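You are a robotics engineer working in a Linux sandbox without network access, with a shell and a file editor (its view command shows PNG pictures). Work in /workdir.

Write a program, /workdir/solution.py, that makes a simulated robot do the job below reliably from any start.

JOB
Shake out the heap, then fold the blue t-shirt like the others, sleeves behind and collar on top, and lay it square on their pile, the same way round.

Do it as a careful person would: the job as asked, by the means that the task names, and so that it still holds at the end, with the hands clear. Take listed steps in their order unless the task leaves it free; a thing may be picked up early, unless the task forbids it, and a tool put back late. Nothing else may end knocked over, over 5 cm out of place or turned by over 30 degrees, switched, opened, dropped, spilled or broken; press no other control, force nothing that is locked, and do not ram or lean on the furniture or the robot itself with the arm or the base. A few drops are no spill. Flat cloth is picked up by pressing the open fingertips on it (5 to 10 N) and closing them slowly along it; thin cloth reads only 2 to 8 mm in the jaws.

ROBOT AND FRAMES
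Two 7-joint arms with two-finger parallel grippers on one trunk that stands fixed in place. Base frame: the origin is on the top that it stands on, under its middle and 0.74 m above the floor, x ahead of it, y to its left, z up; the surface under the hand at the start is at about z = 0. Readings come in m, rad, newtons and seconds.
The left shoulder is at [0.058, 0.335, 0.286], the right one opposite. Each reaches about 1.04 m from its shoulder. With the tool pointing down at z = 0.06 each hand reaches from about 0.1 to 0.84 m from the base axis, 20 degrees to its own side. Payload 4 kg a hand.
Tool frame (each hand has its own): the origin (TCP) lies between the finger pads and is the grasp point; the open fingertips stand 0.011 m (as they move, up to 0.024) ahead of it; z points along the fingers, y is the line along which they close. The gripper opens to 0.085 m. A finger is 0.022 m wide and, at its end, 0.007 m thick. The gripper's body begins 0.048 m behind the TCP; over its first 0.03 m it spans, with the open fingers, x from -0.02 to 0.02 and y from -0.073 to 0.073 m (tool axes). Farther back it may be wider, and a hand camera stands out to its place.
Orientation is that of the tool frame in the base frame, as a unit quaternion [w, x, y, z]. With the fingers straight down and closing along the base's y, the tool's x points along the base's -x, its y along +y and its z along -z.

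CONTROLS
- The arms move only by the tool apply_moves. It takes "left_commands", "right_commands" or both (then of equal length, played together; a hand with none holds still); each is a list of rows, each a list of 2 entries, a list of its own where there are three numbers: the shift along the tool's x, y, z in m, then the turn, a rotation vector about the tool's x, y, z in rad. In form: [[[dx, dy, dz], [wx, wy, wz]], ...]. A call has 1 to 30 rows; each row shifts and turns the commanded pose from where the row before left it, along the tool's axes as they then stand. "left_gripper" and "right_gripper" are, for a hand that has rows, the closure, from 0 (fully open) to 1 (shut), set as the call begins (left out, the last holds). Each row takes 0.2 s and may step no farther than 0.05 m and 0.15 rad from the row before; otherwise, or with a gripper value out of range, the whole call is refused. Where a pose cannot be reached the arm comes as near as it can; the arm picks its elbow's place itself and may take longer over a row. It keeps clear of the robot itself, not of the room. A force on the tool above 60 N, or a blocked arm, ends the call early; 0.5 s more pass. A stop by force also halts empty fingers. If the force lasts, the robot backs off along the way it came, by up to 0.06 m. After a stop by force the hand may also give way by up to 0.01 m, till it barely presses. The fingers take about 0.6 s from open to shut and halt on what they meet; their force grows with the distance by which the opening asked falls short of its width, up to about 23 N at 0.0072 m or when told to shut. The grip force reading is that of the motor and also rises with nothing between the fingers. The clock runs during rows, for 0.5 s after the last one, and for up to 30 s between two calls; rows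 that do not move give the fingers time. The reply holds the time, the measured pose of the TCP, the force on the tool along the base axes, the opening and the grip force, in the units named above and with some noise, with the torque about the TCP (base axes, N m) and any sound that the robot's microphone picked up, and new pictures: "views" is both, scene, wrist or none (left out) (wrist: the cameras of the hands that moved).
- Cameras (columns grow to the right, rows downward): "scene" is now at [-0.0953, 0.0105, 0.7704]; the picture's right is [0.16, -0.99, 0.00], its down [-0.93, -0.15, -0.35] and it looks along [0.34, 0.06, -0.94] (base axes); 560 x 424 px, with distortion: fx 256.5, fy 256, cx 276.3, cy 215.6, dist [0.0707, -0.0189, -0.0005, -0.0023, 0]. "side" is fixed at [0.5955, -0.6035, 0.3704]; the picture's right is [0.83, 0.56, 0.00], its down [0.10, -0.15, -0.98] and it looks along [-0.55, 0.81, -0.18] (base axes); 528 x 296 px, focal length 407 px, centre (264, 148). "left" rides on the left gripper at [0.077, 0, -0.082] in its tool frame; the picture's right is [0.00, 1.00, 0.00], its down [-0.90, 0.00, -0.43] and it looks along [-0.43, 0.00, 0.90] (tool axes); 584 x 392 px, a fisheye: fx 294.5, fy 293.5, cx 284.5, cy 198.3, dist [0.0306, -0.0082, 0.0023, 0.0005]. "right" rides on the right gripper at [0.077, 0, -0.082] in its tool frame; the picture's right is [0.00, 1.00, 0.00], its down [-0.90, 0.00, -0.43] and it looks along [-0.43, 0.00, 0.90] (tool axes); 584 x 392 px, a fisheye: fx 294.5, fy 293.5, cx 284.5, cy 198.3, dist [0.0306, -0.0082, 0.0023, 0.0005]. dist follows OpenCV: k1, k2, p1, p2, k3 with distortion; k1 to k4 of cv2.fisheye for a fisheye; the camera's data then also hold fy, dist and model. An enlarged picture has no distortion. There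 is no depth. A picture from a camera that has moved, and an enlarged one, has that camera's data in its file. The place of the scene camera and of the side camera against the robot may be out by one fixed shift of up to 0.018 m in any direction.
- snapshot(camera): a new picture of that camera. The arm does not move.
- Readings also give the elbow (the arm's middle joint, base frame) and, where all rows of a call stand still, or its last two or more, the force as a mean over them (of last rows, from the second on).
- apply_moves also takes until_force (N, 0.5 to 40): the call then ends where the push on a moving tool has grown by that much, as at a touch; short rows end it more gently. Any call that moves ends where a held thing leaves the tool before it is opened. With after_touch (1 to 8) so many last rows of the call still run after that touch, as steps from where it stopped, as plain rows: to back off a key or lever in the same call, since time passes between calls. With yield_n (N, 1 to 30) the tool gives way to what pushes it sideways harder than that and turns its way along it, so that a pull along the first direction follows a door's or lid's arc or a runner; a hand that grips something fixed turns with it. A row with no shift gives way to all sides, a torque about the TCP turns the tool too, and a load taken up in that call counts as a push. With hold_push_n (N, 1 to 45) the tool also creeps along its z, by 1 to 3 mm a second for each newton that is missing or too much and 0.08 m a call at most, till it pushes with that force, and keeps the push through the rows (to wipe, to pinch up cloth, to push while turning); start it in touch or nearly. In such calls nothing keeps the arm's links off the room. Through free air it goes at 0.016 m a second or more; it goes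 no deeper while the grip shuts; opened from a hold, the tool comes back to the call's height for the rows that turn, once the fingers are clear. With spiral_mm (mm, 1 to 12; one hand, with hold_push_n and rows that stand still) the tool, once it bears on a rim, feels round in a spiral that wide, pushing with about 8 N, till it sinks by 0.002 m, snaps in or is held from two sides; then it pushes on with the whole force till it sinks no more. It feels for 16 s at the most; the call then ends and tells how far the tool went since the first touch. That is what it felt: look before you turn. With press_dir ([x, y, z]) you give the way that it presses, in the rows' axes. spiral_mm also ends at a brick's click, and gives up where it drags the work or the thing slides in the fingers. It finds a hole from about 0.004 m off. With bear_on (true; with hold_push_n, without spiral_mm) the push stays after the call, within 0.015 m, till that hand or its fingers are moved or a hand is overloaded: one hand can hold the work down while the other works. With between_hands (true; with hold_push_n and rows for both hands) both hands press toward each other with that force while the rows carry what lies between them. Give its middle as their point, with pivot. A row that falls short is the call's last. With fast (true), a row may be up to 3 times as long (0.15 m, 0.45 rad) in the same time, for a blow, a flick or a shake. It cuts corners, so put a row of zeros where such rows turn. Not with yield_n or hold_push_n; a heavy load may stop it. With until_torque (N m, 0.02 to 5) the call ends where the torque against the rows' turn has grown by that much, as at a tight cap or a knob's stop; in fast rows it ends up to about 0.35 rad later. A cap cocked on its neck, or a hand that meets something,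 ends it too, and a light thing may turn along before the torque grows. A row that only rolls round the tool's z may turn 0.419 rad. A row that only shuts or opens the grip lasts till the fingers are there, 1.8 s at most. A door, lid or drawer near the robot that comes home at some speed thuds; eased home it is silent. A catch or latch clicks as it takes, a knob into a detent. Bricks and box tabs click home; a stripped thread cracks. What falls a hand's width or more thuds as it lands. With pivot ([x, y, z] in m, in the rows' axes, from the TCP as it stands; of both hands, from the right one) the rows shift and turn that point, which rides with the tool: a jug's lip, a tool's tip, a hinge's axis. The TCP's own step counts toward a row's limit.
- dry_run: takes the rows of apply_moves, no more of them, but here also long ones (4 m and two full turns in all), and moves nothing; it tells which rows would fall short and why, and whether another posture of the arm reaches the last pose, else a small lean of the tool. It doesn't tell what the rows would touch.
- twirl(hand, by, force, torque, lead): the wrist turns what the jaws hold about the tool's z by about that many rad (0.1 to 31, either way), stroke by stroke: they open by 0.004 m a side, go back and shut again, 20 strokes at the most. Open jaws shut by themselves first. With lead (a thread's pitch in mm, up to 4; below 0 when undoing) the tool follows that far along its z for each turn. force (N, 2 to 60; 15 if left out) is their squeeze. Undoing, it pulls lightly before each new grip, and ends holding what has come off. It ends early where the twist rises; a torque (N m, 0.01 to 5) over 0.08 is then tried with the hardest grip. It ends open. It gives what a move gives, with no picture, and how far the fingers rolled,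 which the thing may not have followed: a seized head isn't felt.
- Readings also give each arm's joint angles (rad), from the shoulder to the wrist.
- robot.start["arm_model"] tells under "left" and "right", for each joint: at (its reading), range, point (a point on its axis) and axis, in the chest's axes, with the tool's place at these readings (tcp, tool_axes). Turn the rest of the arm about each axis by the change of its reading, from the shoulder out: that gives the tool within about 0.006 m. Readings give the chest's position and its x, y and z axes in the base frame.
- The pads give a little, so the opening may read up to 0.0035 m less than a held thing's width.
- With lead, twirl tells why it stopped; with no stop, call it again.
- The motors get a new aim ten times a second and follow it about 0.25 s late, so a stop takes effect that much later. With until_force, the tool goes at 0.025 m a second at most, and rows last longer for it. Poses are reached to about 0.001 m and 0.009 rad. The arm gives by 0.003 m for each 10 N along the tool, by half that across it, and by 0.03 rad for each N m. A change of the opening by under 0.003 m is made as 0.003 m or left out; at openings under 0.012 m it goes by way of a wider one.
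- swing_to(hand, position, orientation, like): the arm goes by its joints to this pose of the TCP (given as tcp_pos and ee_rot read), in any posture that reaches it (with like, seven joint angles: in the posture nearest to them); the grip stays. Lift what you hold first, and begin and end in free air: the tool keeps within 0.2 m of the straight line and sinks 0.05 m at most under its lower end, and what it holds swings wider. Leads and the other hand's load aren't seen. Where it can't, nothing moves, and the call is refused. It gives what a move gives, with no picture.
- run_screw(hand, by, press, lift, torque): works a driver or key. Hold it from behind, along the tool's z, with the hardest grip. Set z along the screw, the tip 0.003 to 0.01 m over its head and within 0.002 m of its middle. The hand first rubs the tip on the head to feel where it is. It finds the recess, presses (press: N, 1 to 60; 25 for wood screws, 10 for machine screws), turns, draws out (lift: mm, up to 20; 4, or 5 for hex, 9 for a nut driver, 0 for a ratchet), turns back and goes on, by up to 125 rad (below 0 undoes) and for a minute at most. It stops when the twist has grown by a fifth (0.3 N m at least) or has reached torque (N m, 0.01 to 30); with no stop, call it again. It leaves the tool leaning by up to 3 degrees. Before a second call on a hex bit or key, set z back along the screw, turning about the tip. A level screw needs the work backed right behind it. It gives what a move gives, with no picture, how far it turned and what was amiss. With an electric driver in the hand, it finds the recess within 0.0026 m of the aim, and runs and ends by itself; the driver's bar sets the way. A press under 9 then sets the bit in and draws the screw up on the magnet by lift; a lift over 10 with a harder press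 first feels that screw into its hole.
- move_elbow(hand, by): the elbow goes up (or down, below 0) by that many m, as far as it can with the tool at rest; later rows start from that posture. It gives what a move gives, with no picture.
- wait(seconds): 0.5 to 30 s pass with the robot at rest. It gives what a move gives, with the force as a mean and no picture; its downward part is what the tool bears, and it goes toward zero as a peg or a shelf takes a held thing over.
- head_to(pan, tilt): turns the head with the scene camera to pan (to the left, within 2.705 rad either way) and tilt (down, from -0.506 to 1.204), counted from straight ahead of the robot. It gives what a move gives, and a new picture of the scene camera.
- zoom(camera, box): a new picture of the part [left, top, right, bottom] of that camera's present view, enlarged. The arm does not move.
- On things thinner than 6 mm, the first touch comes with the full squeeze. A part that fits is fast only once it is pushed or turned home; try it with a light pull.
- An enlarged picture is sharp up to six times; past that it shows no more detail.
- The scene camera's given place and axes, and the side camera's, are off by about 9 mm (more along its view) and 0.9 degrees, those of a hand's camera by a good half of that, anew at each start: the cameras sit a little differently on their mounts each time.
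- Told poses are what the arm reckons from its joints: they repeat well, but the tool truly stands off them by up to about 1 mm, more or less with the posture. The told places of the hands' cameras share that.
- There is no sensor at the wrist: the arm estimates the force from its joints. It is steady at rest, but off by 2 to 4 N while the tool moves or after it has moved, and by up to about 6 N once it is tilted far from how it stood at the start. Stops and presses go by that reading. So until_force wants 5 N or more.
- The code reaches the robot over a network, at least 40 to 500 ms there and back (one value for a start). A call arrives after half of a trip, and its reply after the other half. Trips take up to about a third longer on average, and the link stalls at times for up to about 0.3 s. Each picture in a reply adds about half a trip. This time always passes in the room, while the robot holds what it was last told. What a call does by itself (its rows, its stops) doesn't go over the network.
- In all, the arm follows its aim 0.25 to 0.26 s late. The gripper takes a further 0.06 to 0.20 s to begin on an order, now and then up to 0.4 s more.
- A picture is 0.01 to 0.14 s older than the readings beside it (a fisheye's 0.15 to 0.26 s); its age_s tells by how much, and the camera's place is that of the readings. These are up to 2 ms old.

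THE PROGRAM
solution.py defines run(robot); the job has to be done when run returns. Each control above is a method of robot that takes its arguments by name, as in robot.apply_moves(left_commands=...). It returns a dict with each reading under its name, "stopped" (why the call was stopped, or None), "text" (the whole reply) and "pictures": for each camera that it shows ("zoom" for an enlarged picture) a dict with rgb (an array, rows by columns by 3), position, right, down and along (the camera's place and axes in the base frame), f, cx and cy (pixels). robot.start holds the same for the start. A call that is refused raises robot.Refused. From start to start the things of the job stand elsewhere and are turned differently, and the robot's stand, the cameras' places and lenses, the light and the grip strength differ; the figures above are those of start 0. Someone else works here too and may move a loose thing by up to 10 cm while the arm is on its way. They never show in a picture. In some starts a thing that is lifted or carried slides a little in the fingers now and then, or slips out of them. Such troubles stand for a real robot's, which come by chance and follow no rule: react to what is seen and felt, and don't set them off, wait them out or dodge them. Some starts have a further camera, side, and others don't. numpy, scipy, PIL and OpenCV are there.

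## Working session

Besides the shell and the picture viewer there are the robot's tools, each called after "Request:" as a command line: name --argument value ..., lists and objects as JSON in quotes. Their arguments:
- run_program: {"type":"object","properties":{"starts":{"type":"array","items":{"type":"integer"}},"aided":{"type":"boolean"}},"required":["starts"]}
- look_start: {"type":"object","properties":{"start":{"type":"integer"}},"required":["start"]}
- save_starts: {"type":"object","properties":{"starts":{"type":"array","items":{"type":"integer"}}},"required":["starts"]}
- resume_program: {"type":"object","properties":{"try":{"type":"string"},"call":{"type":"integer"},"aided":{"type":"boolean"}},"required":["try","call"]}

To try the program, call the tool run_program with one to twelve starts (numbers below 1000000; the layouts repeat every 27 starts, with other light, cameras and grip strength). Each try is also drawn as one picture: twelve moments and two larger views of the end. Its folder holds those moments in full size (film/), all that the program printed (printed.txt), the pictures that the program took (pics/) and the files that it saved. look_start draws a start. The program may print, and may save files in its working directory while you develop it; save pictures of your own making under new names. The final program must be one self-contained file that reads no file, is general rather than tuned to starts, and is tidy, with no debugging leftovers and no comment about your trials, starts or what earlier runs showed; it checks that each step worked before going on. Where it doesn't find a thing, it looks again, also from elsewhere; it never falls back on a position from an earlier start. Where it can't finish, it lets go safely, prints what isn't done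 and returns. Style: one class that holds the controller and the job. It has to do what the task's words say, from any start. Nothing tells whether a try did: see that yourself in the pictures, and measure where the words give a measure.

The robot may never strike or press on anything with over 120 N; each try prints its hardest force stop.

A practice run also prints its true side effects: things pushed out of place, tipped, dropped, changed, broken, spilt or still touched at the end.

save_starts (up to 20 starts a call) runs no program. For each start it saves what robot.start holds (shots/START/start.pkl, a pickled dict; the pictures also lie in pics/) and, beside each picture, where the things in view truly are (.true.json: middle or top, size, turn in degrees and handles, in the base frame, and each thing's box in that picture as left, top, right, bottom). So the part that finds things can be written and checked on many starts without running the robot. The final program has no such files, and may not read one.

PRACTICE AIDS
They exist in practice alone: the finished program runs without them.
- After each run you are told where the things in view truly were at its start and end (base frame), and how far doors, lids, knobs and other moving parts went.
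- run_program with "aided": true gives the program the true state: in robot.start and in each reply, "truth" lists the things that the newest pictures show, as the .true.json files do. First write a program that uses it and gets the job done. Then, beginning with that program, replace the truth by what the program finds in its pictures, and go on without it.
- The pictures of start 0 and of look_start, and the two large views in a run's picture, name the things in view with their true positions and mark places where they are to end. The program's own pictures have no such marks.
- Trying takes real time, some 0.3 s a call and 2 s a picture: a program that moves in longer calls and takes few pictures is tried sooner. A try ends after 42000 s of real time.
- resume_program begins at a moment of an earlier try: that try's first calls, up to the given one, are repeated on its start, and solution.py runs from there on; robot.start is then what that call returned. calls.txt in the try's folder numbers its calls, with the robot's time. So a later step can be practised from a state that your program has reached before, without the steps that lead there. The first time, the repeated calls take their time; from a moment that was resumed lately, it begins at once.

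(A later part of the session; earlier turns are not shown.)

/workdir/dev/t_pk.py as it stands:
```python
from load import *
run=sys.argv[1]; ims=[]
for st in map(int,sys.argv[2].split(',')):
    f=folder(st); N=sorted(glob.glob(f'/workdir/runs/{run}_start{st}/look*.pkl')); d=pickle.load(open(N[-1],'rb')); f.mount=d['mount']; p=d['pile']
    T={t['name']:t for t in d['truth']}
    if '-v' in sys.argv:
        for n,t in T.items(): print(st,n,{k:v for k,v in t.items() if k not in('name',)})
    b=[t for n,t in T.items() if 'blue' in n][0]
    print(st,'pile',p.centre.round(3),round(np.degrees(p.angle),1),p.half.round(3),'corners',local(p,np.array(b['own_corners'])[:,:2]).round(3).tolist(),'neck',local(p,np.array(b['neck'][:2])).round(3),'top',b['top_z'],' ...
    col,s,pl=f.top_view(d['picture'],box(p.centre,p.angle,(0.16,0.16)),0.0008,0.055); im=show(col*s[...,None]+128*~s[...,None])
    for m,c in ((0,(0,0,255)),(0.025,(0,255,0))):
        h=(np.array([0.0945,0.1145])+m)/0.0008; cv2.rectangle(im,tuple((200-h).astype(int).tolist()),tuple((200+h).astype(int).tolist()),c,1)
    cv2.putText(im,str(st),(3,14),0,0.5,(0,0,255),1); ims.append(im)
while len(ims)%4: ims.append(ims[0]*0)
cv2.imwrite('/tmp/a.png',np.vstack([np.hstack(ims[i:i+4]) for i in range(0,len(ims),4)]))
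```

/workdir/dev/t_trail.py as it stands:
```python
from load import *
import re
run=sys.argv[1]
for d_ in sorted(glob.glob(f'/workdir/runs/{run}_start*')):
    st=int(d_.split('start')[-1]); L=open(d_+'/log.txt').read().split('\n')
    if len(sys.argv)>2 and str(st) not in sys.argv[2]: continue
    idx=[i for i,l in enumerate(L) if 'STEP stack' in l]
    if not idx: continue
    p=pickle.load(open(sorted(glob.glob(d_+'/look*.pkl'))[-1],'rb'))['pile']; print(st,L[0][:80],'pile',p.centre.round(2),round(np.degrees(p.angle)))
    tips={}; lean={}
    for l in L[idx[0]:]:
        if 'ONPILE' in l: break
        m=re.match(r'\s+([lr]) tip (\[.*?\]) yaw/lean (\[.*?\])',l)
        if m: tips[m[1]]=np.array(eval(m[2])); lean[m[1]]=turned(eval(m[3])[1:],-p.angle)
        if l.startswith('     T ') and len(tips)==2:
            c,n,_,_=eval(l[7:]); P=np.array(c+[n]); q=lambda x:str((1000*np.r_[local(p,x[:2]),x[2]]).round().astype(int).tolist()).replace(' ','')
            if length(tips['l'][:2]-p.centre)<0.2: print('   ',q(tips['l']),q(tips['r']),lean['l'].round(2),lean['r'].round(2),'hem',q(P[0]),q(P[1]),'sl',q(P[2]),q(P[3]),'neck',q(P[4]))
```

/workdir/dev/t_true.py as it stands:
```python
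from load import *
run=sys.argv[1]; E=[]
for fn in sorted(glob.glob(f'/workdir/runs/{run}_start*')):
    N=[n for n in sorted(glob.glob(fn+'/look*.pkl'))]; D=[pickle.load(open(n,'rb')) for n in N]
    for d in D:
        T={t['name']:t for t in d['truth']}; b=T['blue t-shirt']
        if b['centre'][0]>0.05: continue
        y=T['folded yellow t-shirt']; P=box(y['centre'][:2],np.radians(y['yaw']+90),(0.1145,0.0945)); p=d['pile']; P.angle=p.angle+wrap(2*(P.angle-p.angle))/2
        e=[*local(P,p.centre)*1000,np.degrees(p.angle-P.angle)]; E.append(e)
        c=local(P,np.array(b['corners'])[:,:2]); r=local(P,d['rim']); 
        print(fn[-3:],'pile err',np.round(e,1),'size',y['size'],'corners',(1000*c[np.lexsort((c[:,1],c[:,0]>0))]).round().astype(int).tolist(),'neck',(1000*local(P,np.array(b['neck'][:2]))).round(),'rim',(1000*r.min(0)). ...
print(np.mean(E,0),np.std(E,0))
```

```bash
cd /workdir/dev; export OMP_NUM_THREADS=1; python3 t_pk.py 023 251,257,264,255,263,266,268,258,254,256,246; python3 t_true.py 023; python3 t_hangs.py 023 254,246,257,264,255
```

```text
251 pile [-0.139  0.465] 56.0 [0.11  0.088] corners [[0.073, 0.067], [0.086, -0.021], [0.037, -0.022], [0.026, 0.037]] neck [0.102 0.003] top 0.081 open 0.27
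257 pile [-0.132  0.426] 77.5 [0.112 0.089] corners [[0.073, 0.069], [0.097, -0.055], [0.036, -0.012], [0.034, 0.024]] neck [ 0.103 -0.012] top 0.078 open 0.29
264 pile [-0.098  0.46 ] 66.5 [0.11  0.087] corners [[0.086, 0.066], [0.094, -0.053], [0.032, -0.019], [0.03, -0.001]] neck [0.107 0.006] top 0.079 open 0.29
255 pile [-0.096  0.447] 43.5 [0.111 0.088] corners [[0.087, 0.071], [0.102, -0.042], [0.029, -0.01], [0.032, 0.018]] neck [ 0.102 -0.014] top 0.079 open 0.29
263 pile [-0.162  0.4  ] 56.0 [0.11  0.088] corners [[0.096, 0.05], [0.091, -0.03], [0.018, -0.002], [0.037, 0.013]] neck [ 0.099 -0.008] top 0.082 open 0.27
266 pile [-0.151  0.418] 74.0 [0.11  0.088] corners [[0.092, 0.052], [0.079, -0.021], [0.037, -0.015], [0.018, 0.004]] neck [0.094 0.001] top 0.084 open 0.27
268 pile [-0.189  0.416] 73.0 [0.112 0.089] corners [[0.096, 0.04], [0.075, -0.027], [0.04, -0.02], [0.018, -0.008]] neck [0.101 0.001] top 0.078 open 0.28
258 pile [-0.124  0.426] 45.0 [0.11  0.089] corners [[0.087, 0.045], [0.07, -0.008], [0.014, -0.014], [0.026, 0.018]] neck [ 0.099 -0.003] top 0.09 open 0.27
254 pile [-0.228  0.374] 12.0 [0.11  0.088] corners [[0.086, 0.034], [0.07, -0.057], [0.032, 0.002], [0.017, 0.017]] neck [ 0.092 -0.022] top 0.079 open 0.29
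256 pile [-0.251  0.248] 26.5 [0.111 0.089] corners [[0.08, 0.048], [0.074, -0.024], [0.037, -0.0], [0.026, 0.018]] neck [0.103 0.006] top 0.088 open 0.28
246 pile [-0.162  0.239] 60.0 [0.109 0.088] corners [[0.082, 0.018], [0.083, -0.054], [0.05, -0.02], [0.027, 0.017]] neck [ 0.1   -0.012] top 0.079 open 0.28
246 pile err [ 1.3 -3.4 -0. ] size [0.189, 0.229, 0.021] corners [[-115, -83], [-96, 87], [83, -116], [97, 79]] neck [101. -15.] rim [-115. -119.] [109.  82.] top 0.079
251 pile err [-1.4 -1.2 -0. ] size [0.189, 0.229, 0.021] corners [[-102, -89], [-105, 82], [95, -95], [86, 91]] neck [100.   1.] rim [-115. -104.] [103.  95.] top 0.081
254 pile err [ 2.1  0.1 -0. ] size [0.189, 0.229, 0.021] corners [[-127, -74], [-99, 93], [69, -116], [91, 82]] neck [ 94. -22.] rim [-125. -124.] [111.  94.] top 0.079
255 pile err [-1.7  2.3 -0.5] size [0.189, 0.229, 0.021] corners [[-107, -82], [-101, 90], [85, -104], [74, 109]] neck [101. -12.] rim [-113. -102.] [107. 103.] top 0.079
256 pile err [0.1 2.1 0.5] size [0.189, 0.229, 0.021] corners [[-107, -77], [-103, 87], [94, -89], [80, 108]] neck [103.   9.] rim [-118.  -95.] [111. 108.] top 0.088
257 pile err [ 1.2 -0.5 -0.5] size [0.189, 0.229, 0.021] corners [[-103, -86], [-96, 87], [92, -102], [93, 89]] neck [104. -14.] rim [-109. -105.] [110. 100.] top 0.078
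258 pile err [-1.  -0.5  0. ] size [0.189, 0.229, 0.021] corners [[-101, -86], [-108, 81], [94, -81], [80, 98]] neck [98. -4.] rim [-117.  -87.] [101.  92.] top 0.09
263 pile err [-0.3 -0.5 -0. ] size [0.189, 0.229, 0.021] corners [[-101, -90], [-101, 86], [94, -95], [92, 89]] neck [99. -8.] rim [-113.  -98.] [106.  94.] top 0.082
264 pile err [-3.2 -1.3 -0.5] size [0.189, 0.229, 0.021] corners [[-108, -87], [-109, 83], [99, -93], [91, 100]] neck [104.   4.] rim [-118.  -96.] [105. 103.] top 0.079
266 pile err [ 1.4 -0.7 -0. ] size [0.189, 0.229, 0.021] corners [[-104, -90], [-100, 81], [95, -98], [96, 83]] neck [96.  0.] rim [-109. -100.] [116.  86.] top 0.084
268 pile err [-0.4  0.9 -1. ] size [0.189, 0.229, 0.021] corners [[-112, -73], [-99, 92], [89, -99], [90, 96]] neck [101.  -0.] rim [-118. -103.] [106. 100.] top 0.078
[-0.18992223 -0.23379756 -0.18181818] [1.51127978 1.53491397 0.38569461]
246 3 [[87 88 88 88 89 89 89 89 89 87 86 83 92 96 85 86 88] [9 89 88 88 88 88 88 88 88 86 86 86 86 87 87 87 86]]
   z   5  0.01  0.05 | 0.00 -0.34  hem -212,  23,  -3 | -201, -29,  -3  sl  140, -71,  -4 |  111,  88,  -4  neck  218,   3,   6
   z   5  0.01  0.05 | 0.00 -0.34  hem -212,  23,  -3 | -201, -29,  -3  sl  140, -71,  -4 |  111,  88,  -4  neck  218,   3,   6
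   z   0  0.01  0.05 | 0.00 -0.34  hem -212,  24,   2 | -201, -27,   2  sl  139, -73,   1 |  112,  86,   1  neck  218,   0,  11
   z   4  0.01  0.05 |-0.00 -0.33  hem -186,  29,  -2 | -175, -30,  -2  sl  114, -76,  -3 |   86,  86,  -3  neck  194,  -1,   1
   z 140 -0.06  0.17 |-0.06 -0.45  hem -101,  20,-139 |  -90, -37,-140  sl   -9, -44,-140 |  -25,   5,-121  neck  108,   1,-139
   z 263  0.04  0.23 |-0.13 -0.52  hem  -45,  21,-184 |  -15, -41,-179  sl  -24, -16,-148 |  -25,  11,-121  neck   57,  -6,-182
   z 269 -0.20  0.24 | 0.04 -0.52  hem  -23,  17,-188 |   -8, -54,-182  sl  -18, -22,-154 |  -13,  12,-124  neck   63,  -1,-181
   z 269 -0.08  0.24 |-0.00 -0.52  hem  -27,  17,-188 |  -10, -53,-182  sl  -22, -23,-153 |  -15,  12,-126  neck   51,  -4,-184
   z 269 -0.18  0.23 |-0.37 -0.52  hem  -24,  22,-190 |    3, -44,-183  sl  -13, -20,-154 |   -9,  13,-129  neck   50,  -7,-186
   z 173 -0.44  0.23 |-0.22 -0.51  hem   80,  17,-128 |   83, -49,-128  sl   44, -21,-127 |   31,  12,-118  neck  122,  -2,-142
   z  57 -0.39  0.17 | 0.08 -0.45  hem  168,  20,  -1 |  169, -54,  -3  sl  137, -20, -10 |  113,  18,  -6  neck  190,  -7, -14
   z  71 -0.41  0.15 | 0.17 -0.43  hem  195,  18, -19 |  195, -55, -20  sl  164, -20, -25 |  140,  17, -21  neck  213, -13, -29
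   z 268 -0.01  0.23 |-0.07 -0.51  hem  330, 354,-215 |  287, 295,-217  sl  281, 342,-221 |  284, 386,-217  neck  326, 319,-225
254 11 [[96 94 92 92 91 9 9 9 89 89 87 87 87 87 87 89 89] [92 91 9 9 9 9 9 9 9 89 88 87 87 87 87 87 87]]
   z   4  0.00  0.06 | 0.00 -0.33  hem -215,  45,  -2 | -207, -28,  -2  sl  116, -29,  -3 |  122,  29,  -3  neck  218,   4,   8
   z  -1  0.00  0.06 |-0.00 -0.31  hem -215,  46,   3 | -207, -26,   4  sl  115, -29,   2 |  122,  29,   2  neck  218,   3,  13
   z   4  0.01  0.05 |-0.00 -0.32  hem -187,  53,  -2 | -180, -25,  -2  sl   91, -30,  -3 |   99,  30,  -3  neck  191,  -4,  -2
   z 141 -0.04  0.16 |-0.13 -0.44  hem  -98,  38,-139 |  -89, -33,-140  sl  -10,  -4,-134 |  -15,  23,-128  neck  104,   1,-139
   z 265  0.04  0.22 |-0.38 -0.48  hem   -7,  40,-190 |   -9, -21,-185  sl  -25,  -2,-134 |  -20,  16,-124  neck   43,   6,-188
   z 269 -0.09  0.23 | 0.07 -0.52  hem   -9,  34,-190 |   -8, -25,-183  sl  -30,  -2,-136 |  -23,  15,-123  neck   37,   5,-189
   z 269 -0.05  0.22 | 0.08 -0.50  hem  -13,  38,-191 |   -2, -29,-184  sl  -25,  -2,-139 |  -20,  14,-125  neck   34,   3,-191
   z 268 -0.15  0.21 | 0.13 -0.52  hem    3,  40,-192 |   10, -33,-182  sl  -18,  -3,-140 |  -11,  13,-127  neck   45,  -2,-189
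   z 171 -0.25  0.21 | 0.30 -0.55  hem   96,  41,-122 |   87, -42,-127  sl   35,   1,-115 |   22,  17,-118  neck  115,  -2,-148
   z  56 -0.40  0.14 | 0.46 -0.46  hem  172,  39,   5 |  159, -51,  -2  sl  120,   4,  -1 |  107,  19,  -7  neck  185, -12, -13
   z  70 -0.40  0.14 | 0.49 -0.49  hem  201,  34, -17 |  183, -58, -18  sl  147,   2, -17 |  132,  16, -20  neck  206, -23, -28
   z 269 -0.05  0.22 | 0.09 -0.50  hem  140, 211,-216 |   62, 160,-218  sl   80, 228,-216 |   81, 250,-220  neck  103, 168,-227
255 12 [[88 87 87 86 86 86 86 86 86 86 85 84 93 0.1 94 87 9] [88 87 87 86 86 85 86 86 86 87 87 86 87 87 87 88 89]]
   z   4 -0.01  0.20 | 0.01 -0.20  hem -213,  39,  -2 | -208, -35,   7  sl  125, -20,  -3 |  125,  92,  -3  neck  217,   3,   5
   z   4 -0.01  0.20 | 0.01 -0.20  hem -213,  39,  -2 | -208, -35,   6  sl  125, -20,  -3 |  125,  92,  -3  neck  218,   4,   4
   z   1 -0.01  0.20 | 0.01 -0.20  hem -213,  37,   1 | -208, -37,  10  sl  126, -19,   0 |  123,  93,   0  neck  216,   7,   4
   z   5  0.00  0.21 | 0.00 -0.20  hem -186,  49,  -3 | -182, -36,   2  sl  100, -21,  -4 |   97,  93,  -4  neck  190,   3,  -3
   z 125 -0.23  0.29 |-0.12 -0.31  hem -114,  53,-123 | -115, -30,-122  sl   14,  -8,-124 |   -8,  49,-124  neck  121,   4,-123
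   z 267 -0.45  0.39 |-0.30 -0.38  hem  -13,  54,-188 |   10, -28,-195  sl   -9, -17,-123 |  -22,  12,-129  neck   60,   3,-181
   z 269 -0.19  0.38 | 0.03 -0.39  hem  -14,  58,-186 |    5, -37,-192  sl   -5, -17,-123 |  -21,  14,-130  neck   57,  -2,-184
   z 271 -0.06  0.37 | 0.03 -0.38  hem   -6,  61,-186 |    9, -42,-194  sl   -3, -15,-125 |  -22,  17,-131  neck   58,   1,-186
   z 272 -0.04  0.36 |-0.22 -0.38  hem   11,  62,-185 |   34, -37,-191  sl   11, -11,-126 |   -9,  19,-133  neck   77,  -6,-179
   z 271 -0.36  0.26 |-0.79 -0.22  hem   12,  71,-187 |   45, -37,-193  sl    7, -11,-127 |   -8,  20,-135  neck   59, -14,-183
   z 159 -0.40  0.36 |-0.60 -0.34  hem  101,  68,-114 |  133, -48,-112  sl   54, -12,-109 |   46,  18,-113  neck  137, -15,-125
   z  57 -0.38  0.30 |-0.38 -0.30  hem  173,  74, -11 |  189, -40,  -3  sl  116,  -9,  -9 |  119,  19, -10  neck  189, -12, -12
   z  70 -0.42  0.30 |-0.39 -0.31  hem  205,  71, -24 |  220, -43, -17  sl  147, -10, -23 |  150,  17, -23  neck  221, -14, -26
257 14 [[93 92 91 9 89 88 88 87 87 86 85 86 86 87 89 89 89] [89 88 88 88 87 87 87 87 86 86 87 86 87 87 88 89 89]]
   z   5  0.01  0.34 |-0.00 -0.06  hem -216,  44,  -3 | -208, -39,   1  sl  127, -39,  -4 |  116,  11,  -4  neck  215,   1,  -2
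   z   2  0.01  0.34 |-0.00 -0.06  hem -216,  46,   0 | -208, -37,   4  sl  127, -39,  -1 |  116,  10,  -1  neck  216,   0,   0
   z   7  0.02  0.34 |-0.01 -0.04  hem -188,  59,  -5 | -182, -38,  -1  sl  103, -41,  -6 |   91,   9,  -6  neck  190,  -2,  -5
   z 141 -0.05  0.45 |-0.11 -0.18  hem -104,  58,-139 |  -93, -38,-139  sl  -11, -16,-125 |  -12,  16,-124  neck  103,  -2,-139
   z 265  0.04  0.52 |-0.33 -0.22  hem  -13,  53,-191 |    6, -44,-189  sl   -5, -20,-126 |   -6,   9,-125  neck   44, -15,-187
   z 270 -0.08  0.53 | 0.05 -0.24  hem  -11,  55,-194 |  -11, -54,-188  sl  -12, -17,-127 |  -15,  10,-126  neck   32,  -6,-191
   z 270 -0.06  0.51 | 0.08 -0.24  hem  -16,  53,-194 |  -12, -62,-186  sl  -16, -20,-126 |  -17,  10,-126  neck   23,  -8,-192
   z 270 -0.06  0.50 |-0.34 -0.22  hem    2,  59,-195 |   20, -50,-188  sl   -8, -18,-129 |   -9,  12,-128  neck   41, -10,-188
   z 270 -0.35  0.41 |-0.64 -0.17  hem   24,  69,-194 |   15, -50,-191  sl   -2, -18,-132 |    2,  15,-131  neck   49, -13,-185
   z 269 -0.42  0.44 |-0.81  0.01  hem   12,  65,-196 |   27, -55,-187  sl    2, -21,-129 |    1,  13,-131  neck   50, -21,-181
   z 159 -0.34  0.49 |-0.70 -0.11  hem  104,  61,-107 |  122, -61,-117  sl   52, -14,-113 |   51,  20,-112  neck  131, -19,-130
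   z  57 -0.34  0.43 |-0.49 -0.16  hem  157,  73,   2 |  184, -51,  -9  sl  122, -10, -12 |  119,  26, -10  neck  189,  -8, -14
   z  69 -0.39  0.44 |-0.47 -0.15  hem  191,  69, -10 |  215, -55, -22  sl  155, -12, -24 |  152,  23, -23  neck  222, -13, -27
264 21 [[94 94 92 91 9 89 88 88 88 89 88 87 87 88 88 87 88] [91 91 9 9 9 9 9 9 9 9 89 87 88 88 88 88 88]]
   z   4 -0.00  0.31 | 0.01 -0.04  hem -211,  47,  -2 | -195, -41,  -2  sl  127, -33,  -3 |  122,  38,  -3  neck  222,   3,   5
   z   4 -0.00  0.31 | 0.01 -0.04  hem -211,  47,  -2 | -195, -41,  -2  sl  127, -33,  -3 |  122,  39,  -3  neck  222,   3,   6
   z   6  0.00  0.32 |-0.00 -0.04  hem -186,  55,  -5 | -170, -42,  -5  sl   99, -33,  -6 |   93,  39,  -6  neck  194,   4,   0
   z 140 -0.22  0.44 |-0.14 -0.17  hem -106,  46,-138 |  -85, -48,-139  sl  -10,  -7,-132 |  -23,  15,-129  neck  107,   5,-137
   z 263 -0.25  0.51 |-0.30 -0.22  hem   -2,  48,-189 |    5, -40,-183  sl  -19, -22,-135 |  -29,  -3,-124  neck   33,  13,-193
   z 269 -0.17  0.50 | 0.03 -0.22  hem  -12,  50,-189 |    4, -41,-182  sl  -18, -20,-138 |  -28,  -5,-125  neck   32,  15,-195
   z 269 -0.11  0.51 | 0.00 -0.22  hem   -5,  50,-188 |    4, -49,-182  sl  -20, -22,-137 |  -30,  -5,-125  neck   29,  11,-195
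   z 267 -0.07  0.47 |-0.40 -0.21  hem   13,  56,-188 |   34, -45,-180  sl   -2, -22,-139 |   -8,  -5,-130  neck   59,   4,-190
   z 267 -0.42  0.40 |-0.82 -0.00  hem    4,  57,-192 |   20, -51,-184  sl   -6, -21,-135 |  -12,  -5,-131  neck   45,  -2,-191
   z 159 -0.43  0.46 |-0.76 -0.10  hem  115,  60,-111 |  114, -53,-112  sl   52, -19,-114 |   48,   1,-114  neck  135,   1,-134
   z  57 -0.34  0.42 |-0.53 -0.13  hem  172,  66,   4 |  181, -54,  -6  sl  119, -19, -10 |  116,  -2, -12  neck  193,   5, -15
   z  69 -0.41  0.42 |-0.49 -0.15  hem  204,  67,  -9 |  213, -52, -19  sl  150, -18, -22 |  149,   0, -24  neck  225,   7, -27
```

View /tmp/a.png

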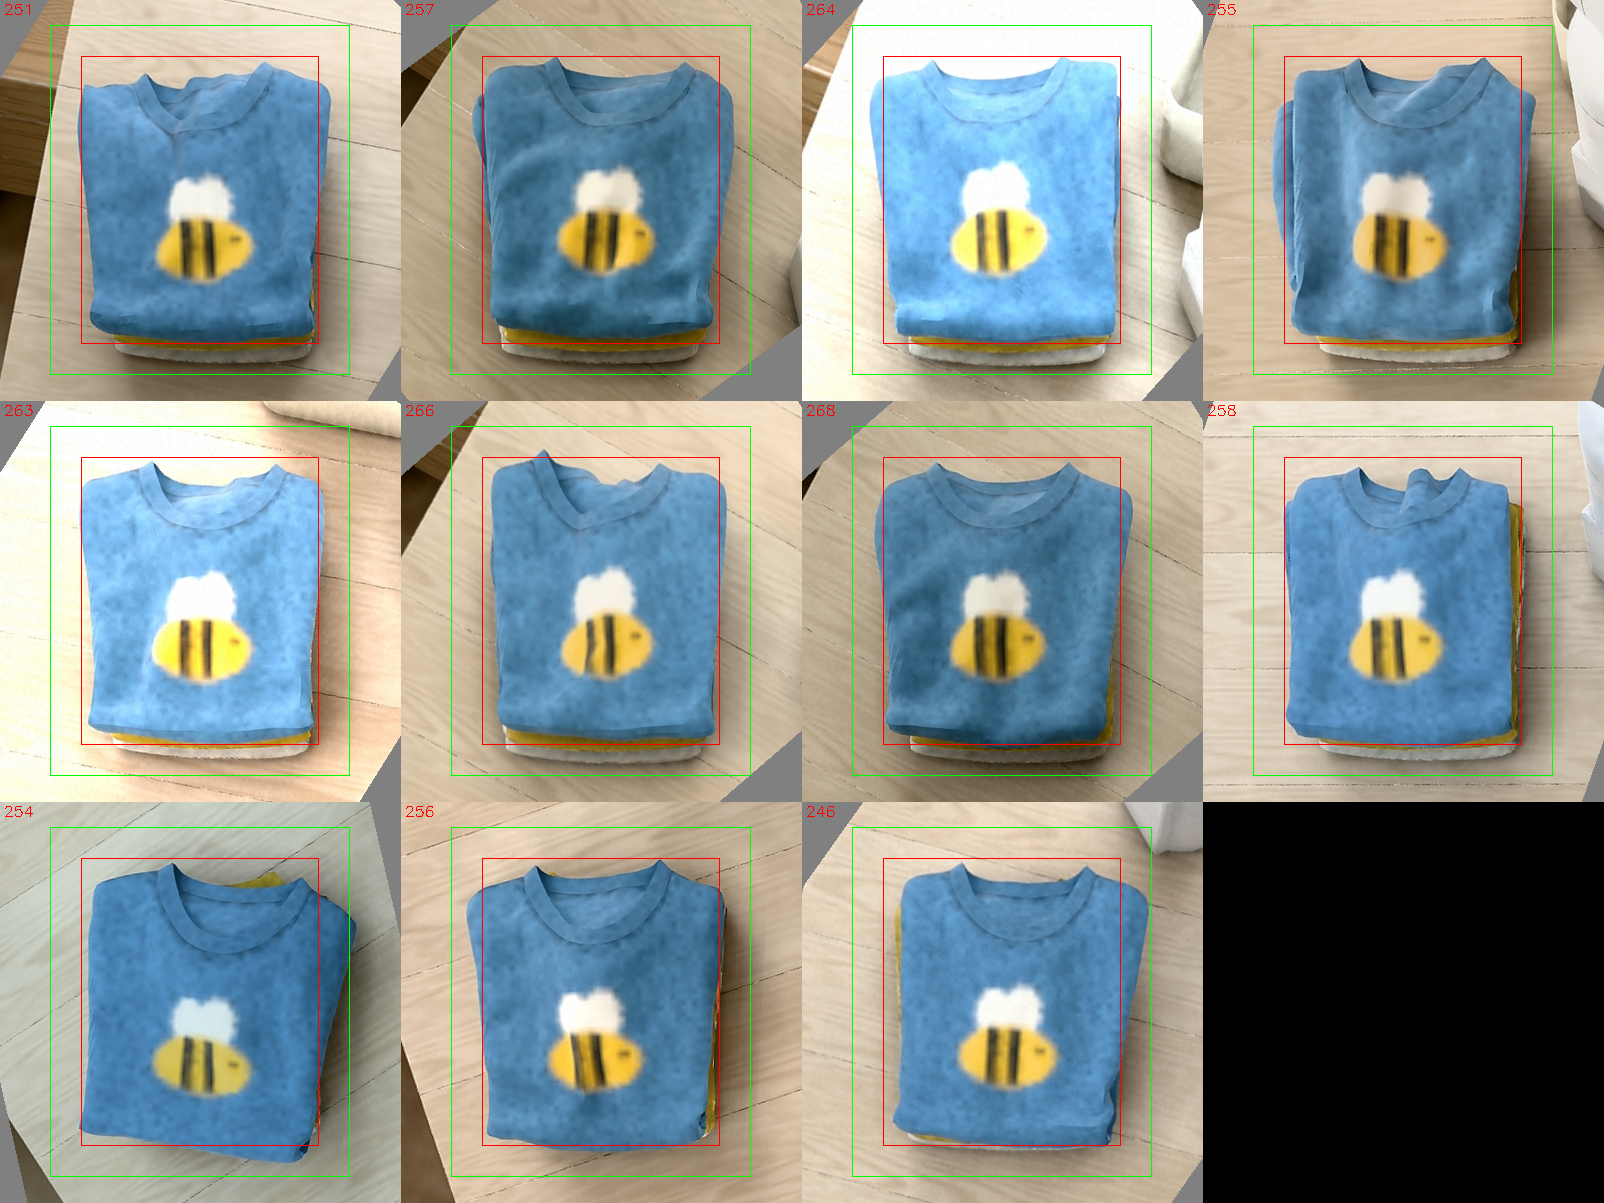

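```bash
cd /workdir/dev; export OMP_NUM_THREADS=1; python3 t_trail.py 023 254,246,256; python3 t_trail.py 022 222,240,235,234,229,242,233 | grep -v ",1[5-7][0-9]\] \[" | cut -c1-150; cat looks.py | head -20; grep -E "STEP|LOOK|FRONT|HEM|PLAN|SETBACK|STOP|PRINT|FLANKS" /workdir/runs/023_start252/log.txt | cut -c1-260
```

```text
246 1 apply_moves[2] park<park<survey clock 1.0 real 4/4  pile [-0.16  0.24] 60
    [17,-78,270] [26,-185,270] [-0.1   0.23] [ 0.04 -0.52] hem [-7,-117,82] [16,-185,88] sl [2,-156,117] [6,-121,144] neck [73,-131,85]
    [95,62,270] [93,-45,270] [-0.17  0.24] [-0.39 -0.51] hem [70,31,80] [96,-36,87] sl [80,-12,116] [85,21,141] neck [144,0,84]
    [6,57,173] [6,-51,174] [-0.44  0.23] [-0.22 -0.51] hem [86,20,45] [89,-46,45] sl [50,-18,46] [37,15,55] neck [128,1,31]
    [-87,55,57] [-87,-55,59] [-0.4   0.16] [ 0.09 -0.45] hem [81,20,56] [82,-53,54] sl [50,-20,47] [26,18,51] neck [103,-7,43]
    [-113,56,72] [-114,-54,71] [-0.41  0.15] [ 0.17 -0.43] hem [82,18,53] [81,-55,52] sl [50,-20,47] [27,17,51] neck [100,-13,43]
254 1 apply_moves[2] park<park<survey clock 1.0 real 4/4  pile [-0.23  0.37] 12
    [103,57,269] [101,-54,272] [-0.15  0.22] [ 0.12 -0.53] hem [106,41,77] [112,-31,87] sl [85,-1,129] [91,15,142] neck [147,-1,80]
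    [5,58,172] [6,-54,173] [-0.25  0.21] [ 0.3  -0.54] hem [101,43,50] [93,-40,45] sl [41,3,57] [28,19,54] neck [121,0,24]
    [-87,55,56] [-88,-57,60] [-0.4   0.15] [ 0.45 -0.46] hem [85,38,61] [72,-53,54] sl [32,3,55] [20,18,49] neck [97,-13,43]
    [-115,57,71] [-114,-59,68] [-0.4   0.14] [ 0.49 -0.48] hem [86,34,54] [68,-58,53] sl [32,2,54] [17,16,51] neck [91,-23,43]
256 1 apply_moves[2] park<park<survey clock 1.0 real 5/5  pile [-0.25  0.25] 27
    [148,-122,270] [209,-204,271] [-0.37  0.38] [ 0.16 -0.2 ] hem [159,-150,83] [196,-172,96] sl [175,-179,130] [154,-171,143] neck [221,-128,80]
    [105,52,270] [106,-52,271] [-0.21  0.53] [ 0.03 -0.26] hem [85,28,81] [97,-19,95] sl [84,-11,132] [73,10,145] neck [147,4,77]
    [5,56,174] [6,-49,174] [-0.42  0.52] [-0.01 -0.25] hem [83,47,46] [95,-25,53] sl [45,5,52] [30,18,55] neck [125,0,20]
    [-88,54,59] [-87,-53,58] [-0.36  0.45] [ 0.1  -0.16] hem [79,49,55] [73,-22,63] sl [36,-1,56] [26,18,51] neck [103,8,43]
    [-116,54,70] [-115,-53,71] [-0.37  0.44] [ 0.16 -0.15] hem [80,48,54] [74,-24,62] sl [36,-1,55] [26,18,51] neck [103,6,43]
    [116,9,271] [123,-79,270] [-0.23  0.5 ] [ 0.05 -0.25] hem [80,48,54] [74,-24,62] sl [37,0,55] [26,18,51] neck [103,6,43]
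222 1 apply_moves[2] park<park<survey clock 1.0 real 3/3  pile [-0.25  0.17] 41
    [112,47,268] [113,-61,269] [-0.17  0.21] [ 0.16 -0.53] hem [114,36,85] [92,-37,88] sl [106,-42,142] [88,-21,149] neck [156,-1,85]
    [-95,55,58] [-92,-55,59] [-0.41  0.16] [ 0.56 -0.35] hem [79,43,56] [44,-56,51] sl [5,-42,60] [2,-11,54] neck [88,-4,43]
    [-119,58,71] [-119,-55,69] [-0.34  0.15] [ 0.65 -0.39] hem [77,38,54] [35,-65,51] sl [-3,-45,59] [-1,-12,55] neck [76,-18,43]
229 1 apply_moves[2] park<park<survey clock 1.0 real 3/3  pile [-0.25  0.25] 27
    [-95,55,58] [-95,-56,59] [-0.36  0.29] [ 0.42 -0.23] hem [76,29,60] [69,-54,59] sl [25,-24,58] [13,7,46] neck [88,-11,43]
    [-121,59,70] [-121,-55,70] [-0.35  0.29] [ 0.47 -0.21] hem [77,28,59] [72,-56,55] sl [26,-25,58] [13,7,46] neck [89,-11,43]
233 1 apply_moves[2] park<park<survey clock 1.0 real 3/3  pile [-0.09  0.18] 39
    [57,-46,269] [107,-142,268] [-0.2   0.31] [ 0.16 -0.32] hem [45,-82,82] [78,-146,81] sl [86,-127,128] [44,-93,140] neck [107,-83,71]
    [97,56,267] [96,-54,268] [-0.28  0.38] [-0.06 -0.39] hem [81,28,79] [80,-43,80] sl [93,-31,127] [72,21,136] neck [138,-2,73]
    [-94,56,59] [-93,-54,58] [-0.39  0.29] [ 0.26 -0.2 ] hem [81,24,55] [44,-92,53] sl [29,-44,67] [24,11,48] neck [98,-11,44]
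    [-120,60,71] [-119,-51,72] [-0.4  0.3] [ 0.33 -0.2 ] hem [81,24,54] [45,-92,52] sl [31,-44,66] [25,12,47] neck [98,-10,44]
234 1 apply_moves[2] park<park<survey clock 1.0 real 3/3  pile [-0.16  0.24] 52
    [55,-171,270] [78,-271,270] [-0.14  0.23] [ 0.13 -0.52] hem [38,-212,94] [61,-251,75] sl [42,-233,133] [45,-201,136] neck [113,-216,81]
    [98,42,270] [97,-61,270] [-0.11  0.23] [-0.3  -0.57] hem [78,10,91] [95,-33,72] sl [73,-13,128] [84,17,134] neck [139,-18,80]
    [-95,51,58] [-93,-52,58] [-0.39  0.19] [ 0.19 -0.46] hem [70,19,60] [73,-45,59] sl [29,-4,47] [36,21,63] neck [89,-19,43]
    [-119,55,72] [-119,-50,70] [-0.41  0.18] [ 0.26 -0.44] hem [72,19,59] [73,-46,58] sl [29,-4,47] [37,22,62] neck [91,-18,43]
235 1 apply_moves[2] park<park<survey clock 1.0 real 3/3  pile [-0.21  0.12] 113
    [12,-133,270] [-54,-219,272] [-0.03  0.29] [-0.39 -0.36] hem [-9,-150,87] [-74,-195,86] sl [-59,-191,136] [-26,-157,141] neck [32,-222,94]
    [101,62,268] [97,-44,270] [-0.28  0.18] [-0.59 -0.49] hem [108,43,84] [86,-41,81] sl [92,-27,132] [92,23,137] neck [163,-2,90]
    [-94,55,58] [-94,-55,59] [-0.19  0.15] [ 0.01 -0.34] hem [74,42,58] [50,-77,61] sl [31,-42,57] [30,8,49] neck [92,-2,43]
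    [-110,63,73] [-107,-45,73] [-0.17  0.14] [ 0.04 -0.39] hem [75,43,57] [53,-75,59] sl [32,-42,57] [30,8,48] neck [93,0,43]
240 1 apply_moves[2] park<park<survey clock 1.2 real 3/3  pile [-0.1   0.17] 24
    [-94,55,58] [-95,-56,59] [-0.38  0.29] [ 0.41 -0.16] hem [67,31,63] [79,-50,57] sl [14,24,54] [21,-19,46] neck [89,-7,45]
    [-119,59,72] [-118,-50,71] [-0.4  0.3] [ 0.46 -0.16] hem [70,29,60] [76,-54,59] sl [14,24,55] [21,-19,46] neck [88,-11,47]
242 1 apply_moves[2] park<park<survey clock 1.0 real 3/3  pile [-0.18  0.15] 66
    [102,-162,270] [101,-267,270] [-0.15  0.39] [ 0.06 -0.39] hem [66,-195,97] [89,-259,79] sl [80,-224,147] [76,-214,148] neck [124,-215,79]
    [109,46,269] [108,-59,270] [-0.23  0.37] [-0.14 -0.4 ] hem [85,13,93] [109,-43,79] sl [94,-17,144] [89,-5,146] neck [146,-10,81]
    [-95,53,58] [-93,-54,58] [-0.35  0.31] [ 0.32 -0.33] hem [61,20,51] [77,-43,55] sl [19,-22,53] [11,-10,55] neck [90,-6,44]
    [-119,55,71] [-118,-54,71] [-0.29  0.3 ] [ 0.39 -0.32] hem [61,20,51] [76,-44,56] sl [19,-22,53] [11,-10,55] neck [88,-8,44]
from load import *
def sheet(run,sts,out='/tmp/a.png',sel=None,cell=0.002,half=0.27):
    rows=[]
    for st in sts:
        f=folder(st); ims=[]
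        N=sorted(glob.glob(f'/workdir/runs/{run}_start{st}/look*.pkl'))
        for n in (N if sel is None else N[sel]):
            d=pickle.load(open(n,'rb')); f.mount=d['mount']; c=(d['rim'].min(0)+d['rim'].max(0))/2
            col,s,pl=f.top_view(d['picture'],box(c,0,(half,half)),cell,0.05 if c[0]<0.05 else 0.004); im=show(col*s[...,None]+128*~s[...,None])
            cv2.putText(im,f'{st}/{n[-6:-4]}',(3,14),0,0.5,(0,0,255),1); ims.append(im)
        rows.append(np.hstack(ims))
    w=max(r.shape[1] for r in rows); cv2.imwrite(out,np.vstack([np.pad(r,((0,0),(0,w-r.shape[1]),(0,0))) for r in rows]))
if __name__=='__main__':
    sheet(sys.argv[1],[int(a) for a in sys.argv[2].split(',')],sel=eval(sys.argv[3]) if len(sys.argv)>3 else None,cell=float(sys.argv[4]) if len(sys.argv)>4 else 0.002,half=float(sys.argv[5]) if len(sys.argv)>5 else 0.27)
  PLAN cost 17 strain 2.0 handicap 0 close_ups of 1 0.2s clear {'smooth': 9}
  PLAN cost 5 strain 0.2 handicap 0 basin_plan of 7 0.4s clear {'smooth': 5}
  STEP slide_basin
  PLAN cost 3 strain 0.1 handicap 0 close_ups of 1 0.1s clear {'smooth': 3}
  LOOK 1 share 0.19 emblem None {'name': 'blue t-shirt', 'centre': [0.224, -0.108, 0.033], 'corners': [[0.254, -0.227, 0.004], [0.31, -0.043, 0.008], [0.194, -0.003, 0.03], [0.162, -0.175, 0.004]], 'top_z': 0.116, 'own_corners': [[0.275, -0.161, 0.002], [0.226
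  FRONT 1.0000 None
  HEM inf None
  STEP shake_by_ends
  PLAN cost 15 strain 0.9 handicap 0 hanging_plan of 1 0.3s clear {'smooth': 9}
63 apply_moves[8] hang_up<shake_roughly<shake_by_ends clock 140.0 real 136/1355 STOP stopped in row 6 (right hand): the force on the tool changed by as much as was asked; the commanded pose now lies on the row's line, as far along as the tool got
  PRINT (array([-0.02804188, -0.0046911 ]), array([-0.02679245, -0.02641509]))
  PLAN cost 23 strain 3.4 handicap 17 lay_out of 5 1.2s clear {'llean': '4@7', 'smooth': 10}
  LOOK 2 share 0.67 emblem [ 0.2503482  -0.20330459] {'name': 'blue t-shirt', 'centre': [0.32, -0.159, 0.007], 'corners': [[0.537, -0.228, 0.004], [0.419, 0.05, 0.008], [0.148, 0.016, 0.004], [0.322, -0.372, 0.026]], 'top_z': 0.034, 'own_corners': [[0.537, -0.
  FRONT 0.0137 namespace(centre=array([ 0.56886495, -0.05025047]), angle=np.float64(-2.7096247189483496), half=array([0., 0.]), height=0.0, short=np.float64(0.09281304462706964), spread=(1, -1), filled=np.float64(0.8492650472885483))
  HEM 0.0027 namespace(centre=array([ 0.48206261, -0.08880824]), angle=np.float64(-2.7189377741340577), half=array([0., 0.]), height=0.0)
  STEP shake_by_hem
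  PLAN cost 6 strain 0.2 handicap 0 hanging_plan of 6 0.9s clear {'smooth': 5}
84 apply_moves[7] hang_up<shake_by_hem<attempt clock 184.6 real 111/2572 STOP stopped in row 4 (right hand): the force on the tool changed by as much as was asked; the commanded pose now lies on the row's line, as far along as the tool got
  PRINT (array([-0.03839085, -0.28652817]), array([-0.04431034, -0.3240431 ]))
  PLAN cost 20 strain 1.5 handicap 11 lay_out of 5 2.8s clear {'smooth': 14}
  LOOK 3 share 0.95 emblem [ 0.32064625 -0.03247078] {'name': 'blue t-shirt', 'centre': [0.344, -0.071, 0.005], 'corners': [[0.58, -0.188, 0.004], [0.42, 0.15, 0.012], [0.127, -0.059, 0.022], [0.348, -0.336, 0.004]], 'top_z': 0.032, 'own_corners': [[0.348, -0.
  FRONT 0.0035 namespace(centre=array([ 0.45727699, -0.25702167]), angle=np.float64(2.1204811006975657), half=array([0., 0.]), height=0.0, short=np.float64(-0.005892954387107352), spread=(1, -1), filled=np.float64(0.9541924774914481))
  FLANKS [[0.151, 0.153, 0.154, 0.155, 0.155, 0.156, 0.155, 0.155, 0.155, 0.153, 0.164, 0.177, 0.18, 0.183, 0.185, 0.166, 0.154], [0.149, 0.15, 0.15, 0.149, 0.15, 0.151, 0.152, 0.153, 0.154, 0.155, 0.185, 0.205, 0.203, 0.201, 0.196, 0.191, 0.182]]
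  HEM 0.0039 namespace(centre=array([ 0.46152168, -0.2590727 ]), angle=np.float64(2.159479260221766), half=array([0., 0.]), height=0.0)
  STEP tuck
  PLAN cost 16 strain 2.2 handicap 0 tuck of 6 1.3s clear {'smooth': 10}
  LOOK 4 share 0.75 emblem [ 0.32317724 -0.0316757 ] {'name': 'blue t-shirt', 'centre': [0.364, -0.058, 0.006], 'corners': [[0.582, -0.187, 0.003], [0.421, 0.15, 0.012], [0.177, 0.042, 0.017], [0.39, -0.314, 0.008]], 'top_z': 0.023, 'own_corners': [[0.438, -0.
  FRONT 0.0034 namespace(centre=array([ 0.45985905, -0.25491435]), angle=np.float64(2.127535251478256), half=array([0., 0.]), height=0.0, short=np.float64(-0.015905061976539438), spread=(-1,), filled=np.float64(0.9844666170526737))
  FLANKS [[0.087, 0.086, 0.085, 0.085, 0.085, 0.084, 0.084, 0.083, 0.083, 0.083, 0.082, 0.083, 0.084, 0.09, 0.093, 0.088, 0.087], [0.147, 0.148, 0.148, 0.147, 0.148, 0.149, 0.15, 0.151, 0.151, 0.153, 0.188, 0.204, 0.202, 0.198, 0.195, 0.187, 0.181]]
  HEM 0.0113 namespace(centre=array([0.46841803, 0.02885903]), angle=np.float64(-2.6864071892830124), half=array([0., 0.]), height=0.0)
  STEP tuck
  PLAN cost 11 strain 0.6 handicap 0 tuck of 6 1.3s clear {'smooth': 8}
119 apply_moves[9] follow<follow<tuck clock 252.4 real 69/4229 STOP stopped in row 5 (right hand): the held thing left the tool; the commanded pose is now the measured one
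  LOOK 5 share 0.49 emblem [ 0.32777383 -0.03040699] {'name': 'blue t-shirt', 'centre': [0.33, -0.056, 0.01], 'corners': [[0.541, -0.105, 0.002], [0.319, 0.134, 0.007], [0.174, 0.041, 0.011], [0.402, -0.304, 0.012]], 'top_z': 0.042, 'own_corners': [[0.441, -0.
  FRONT 0.0078 namespace(centre=array([ 0.46688412, -0.25153437]), angle=np.float64(2.163985414278005), half=array([0., 0.]), height=0.0, short=np.float64(-0.003507006522082582), spread=(), filled=np.float64(0.9405297229721501))
  FLANKS [[0.088, 0.087, 0.088, 0.087, 0.087, 0.087, 0.086, 0.085, 0.085, 0.084, 0.083, 0.082, 0.083, 0.084, 0.089, 0.085, 0.085], [0.099, 0.141, 0.143, 0.134, 0.126, 0.114, 0.103, 0.091, 0.078, 0.068, 0.062, 0.054, 0.062, 0.071, 0.08, 0.087, 0.089]]
  HEM 0.0085 namespace(centre=array([ 0.40639352, -0.02637939]), angle=np.float64(-2.0928043883549536), half=array([0., 0.]), height=0.0)
  STEP shake_by_hem
  PLAN cost 10 strain 0.6 handicap 0 hanging_plan of 4 0.8s clear {'smooth': 8}
137 apply_moves[5] hang_up<shake_by_hem<attempt clock 293.9 real 322/6890 STOP stopped in row 5 (left hand): the force on the tool changed by as much as was asked; the commanded pose now lies on the row's line, as far along as the tool got
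  PRINT (None, None)
  PLAN cost 23 strain 1.3 handicap 31 lay_out of 5 3.2s clear {'smooth': 16}
  LOOK 6 share 0.63 emblem None {'name': 'blue t-shirt', 'centre': [0.222, -0.192, 0.007], 'corners': [[0.442, -0.364, 0.008], [0.411, -0.089, 0.01], [0.12, -0.021, 0.009], [-0.005, -0.179, 0.011]], 'top_z': 0.04, 'own_corners': [[0.411, -0.089, 0.01], [0.438,
  FRONT 1.0000 None
  HEM 0.0088 namespace(centre=array([ 0.26196154, -0.31194856]), angle=np.float64(1.3013592100392213), half=array([0., 0.]), height=0.0)
  STEP shake_by_shoulders
  PLAN cost 18 strain 2.7 handicap 0 hanging_plan of 2 0.4s clear {'llean': '4@3', 'smooth': 8}
160 apply_moves[6] hang_up<shake_roughly<shake_by_shoulders clock 352.2 real 110/9092 STOP stopped in row 6 (right hand): the force on the tool changed by as much as was asked; the commanded pose now lies on the row's line, as far along as the tool got
  PRINT (None, None)
  PLAN cost 30 strain 2.3 handicap 16 lay_out of 5 2.7s clear {'llean': '9@6', 'smooth': 13}
  PLAN cost 3 strain 0.1 handicap 0 close_ups of 1 0.2s clear {'smooth': 2}
  LOOK 7 share 0.23 emblem None {'name': 'blue t-shirt', 'centre': [0.328, 0.087, 0.016], 'corners': [[0.191, -0.047, 0.011], [0.448, 0.097, 0.021], [0.326, 0.205, 0.008], [0.152, -0.019, 0.002]], 'top_z': 0.052, 'own_corners': [[0.34, 0.167, 0.01], [0.243, 0.
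  FRONT 1.0000 None
  HEM inf None
  SETBACK time
  PLAN cost 5 strain 0.1 handicap 0 basin_plan of 7 0.4s clear {'smooth': 5}
  STEP slide_basin
  STEP check_basin
```

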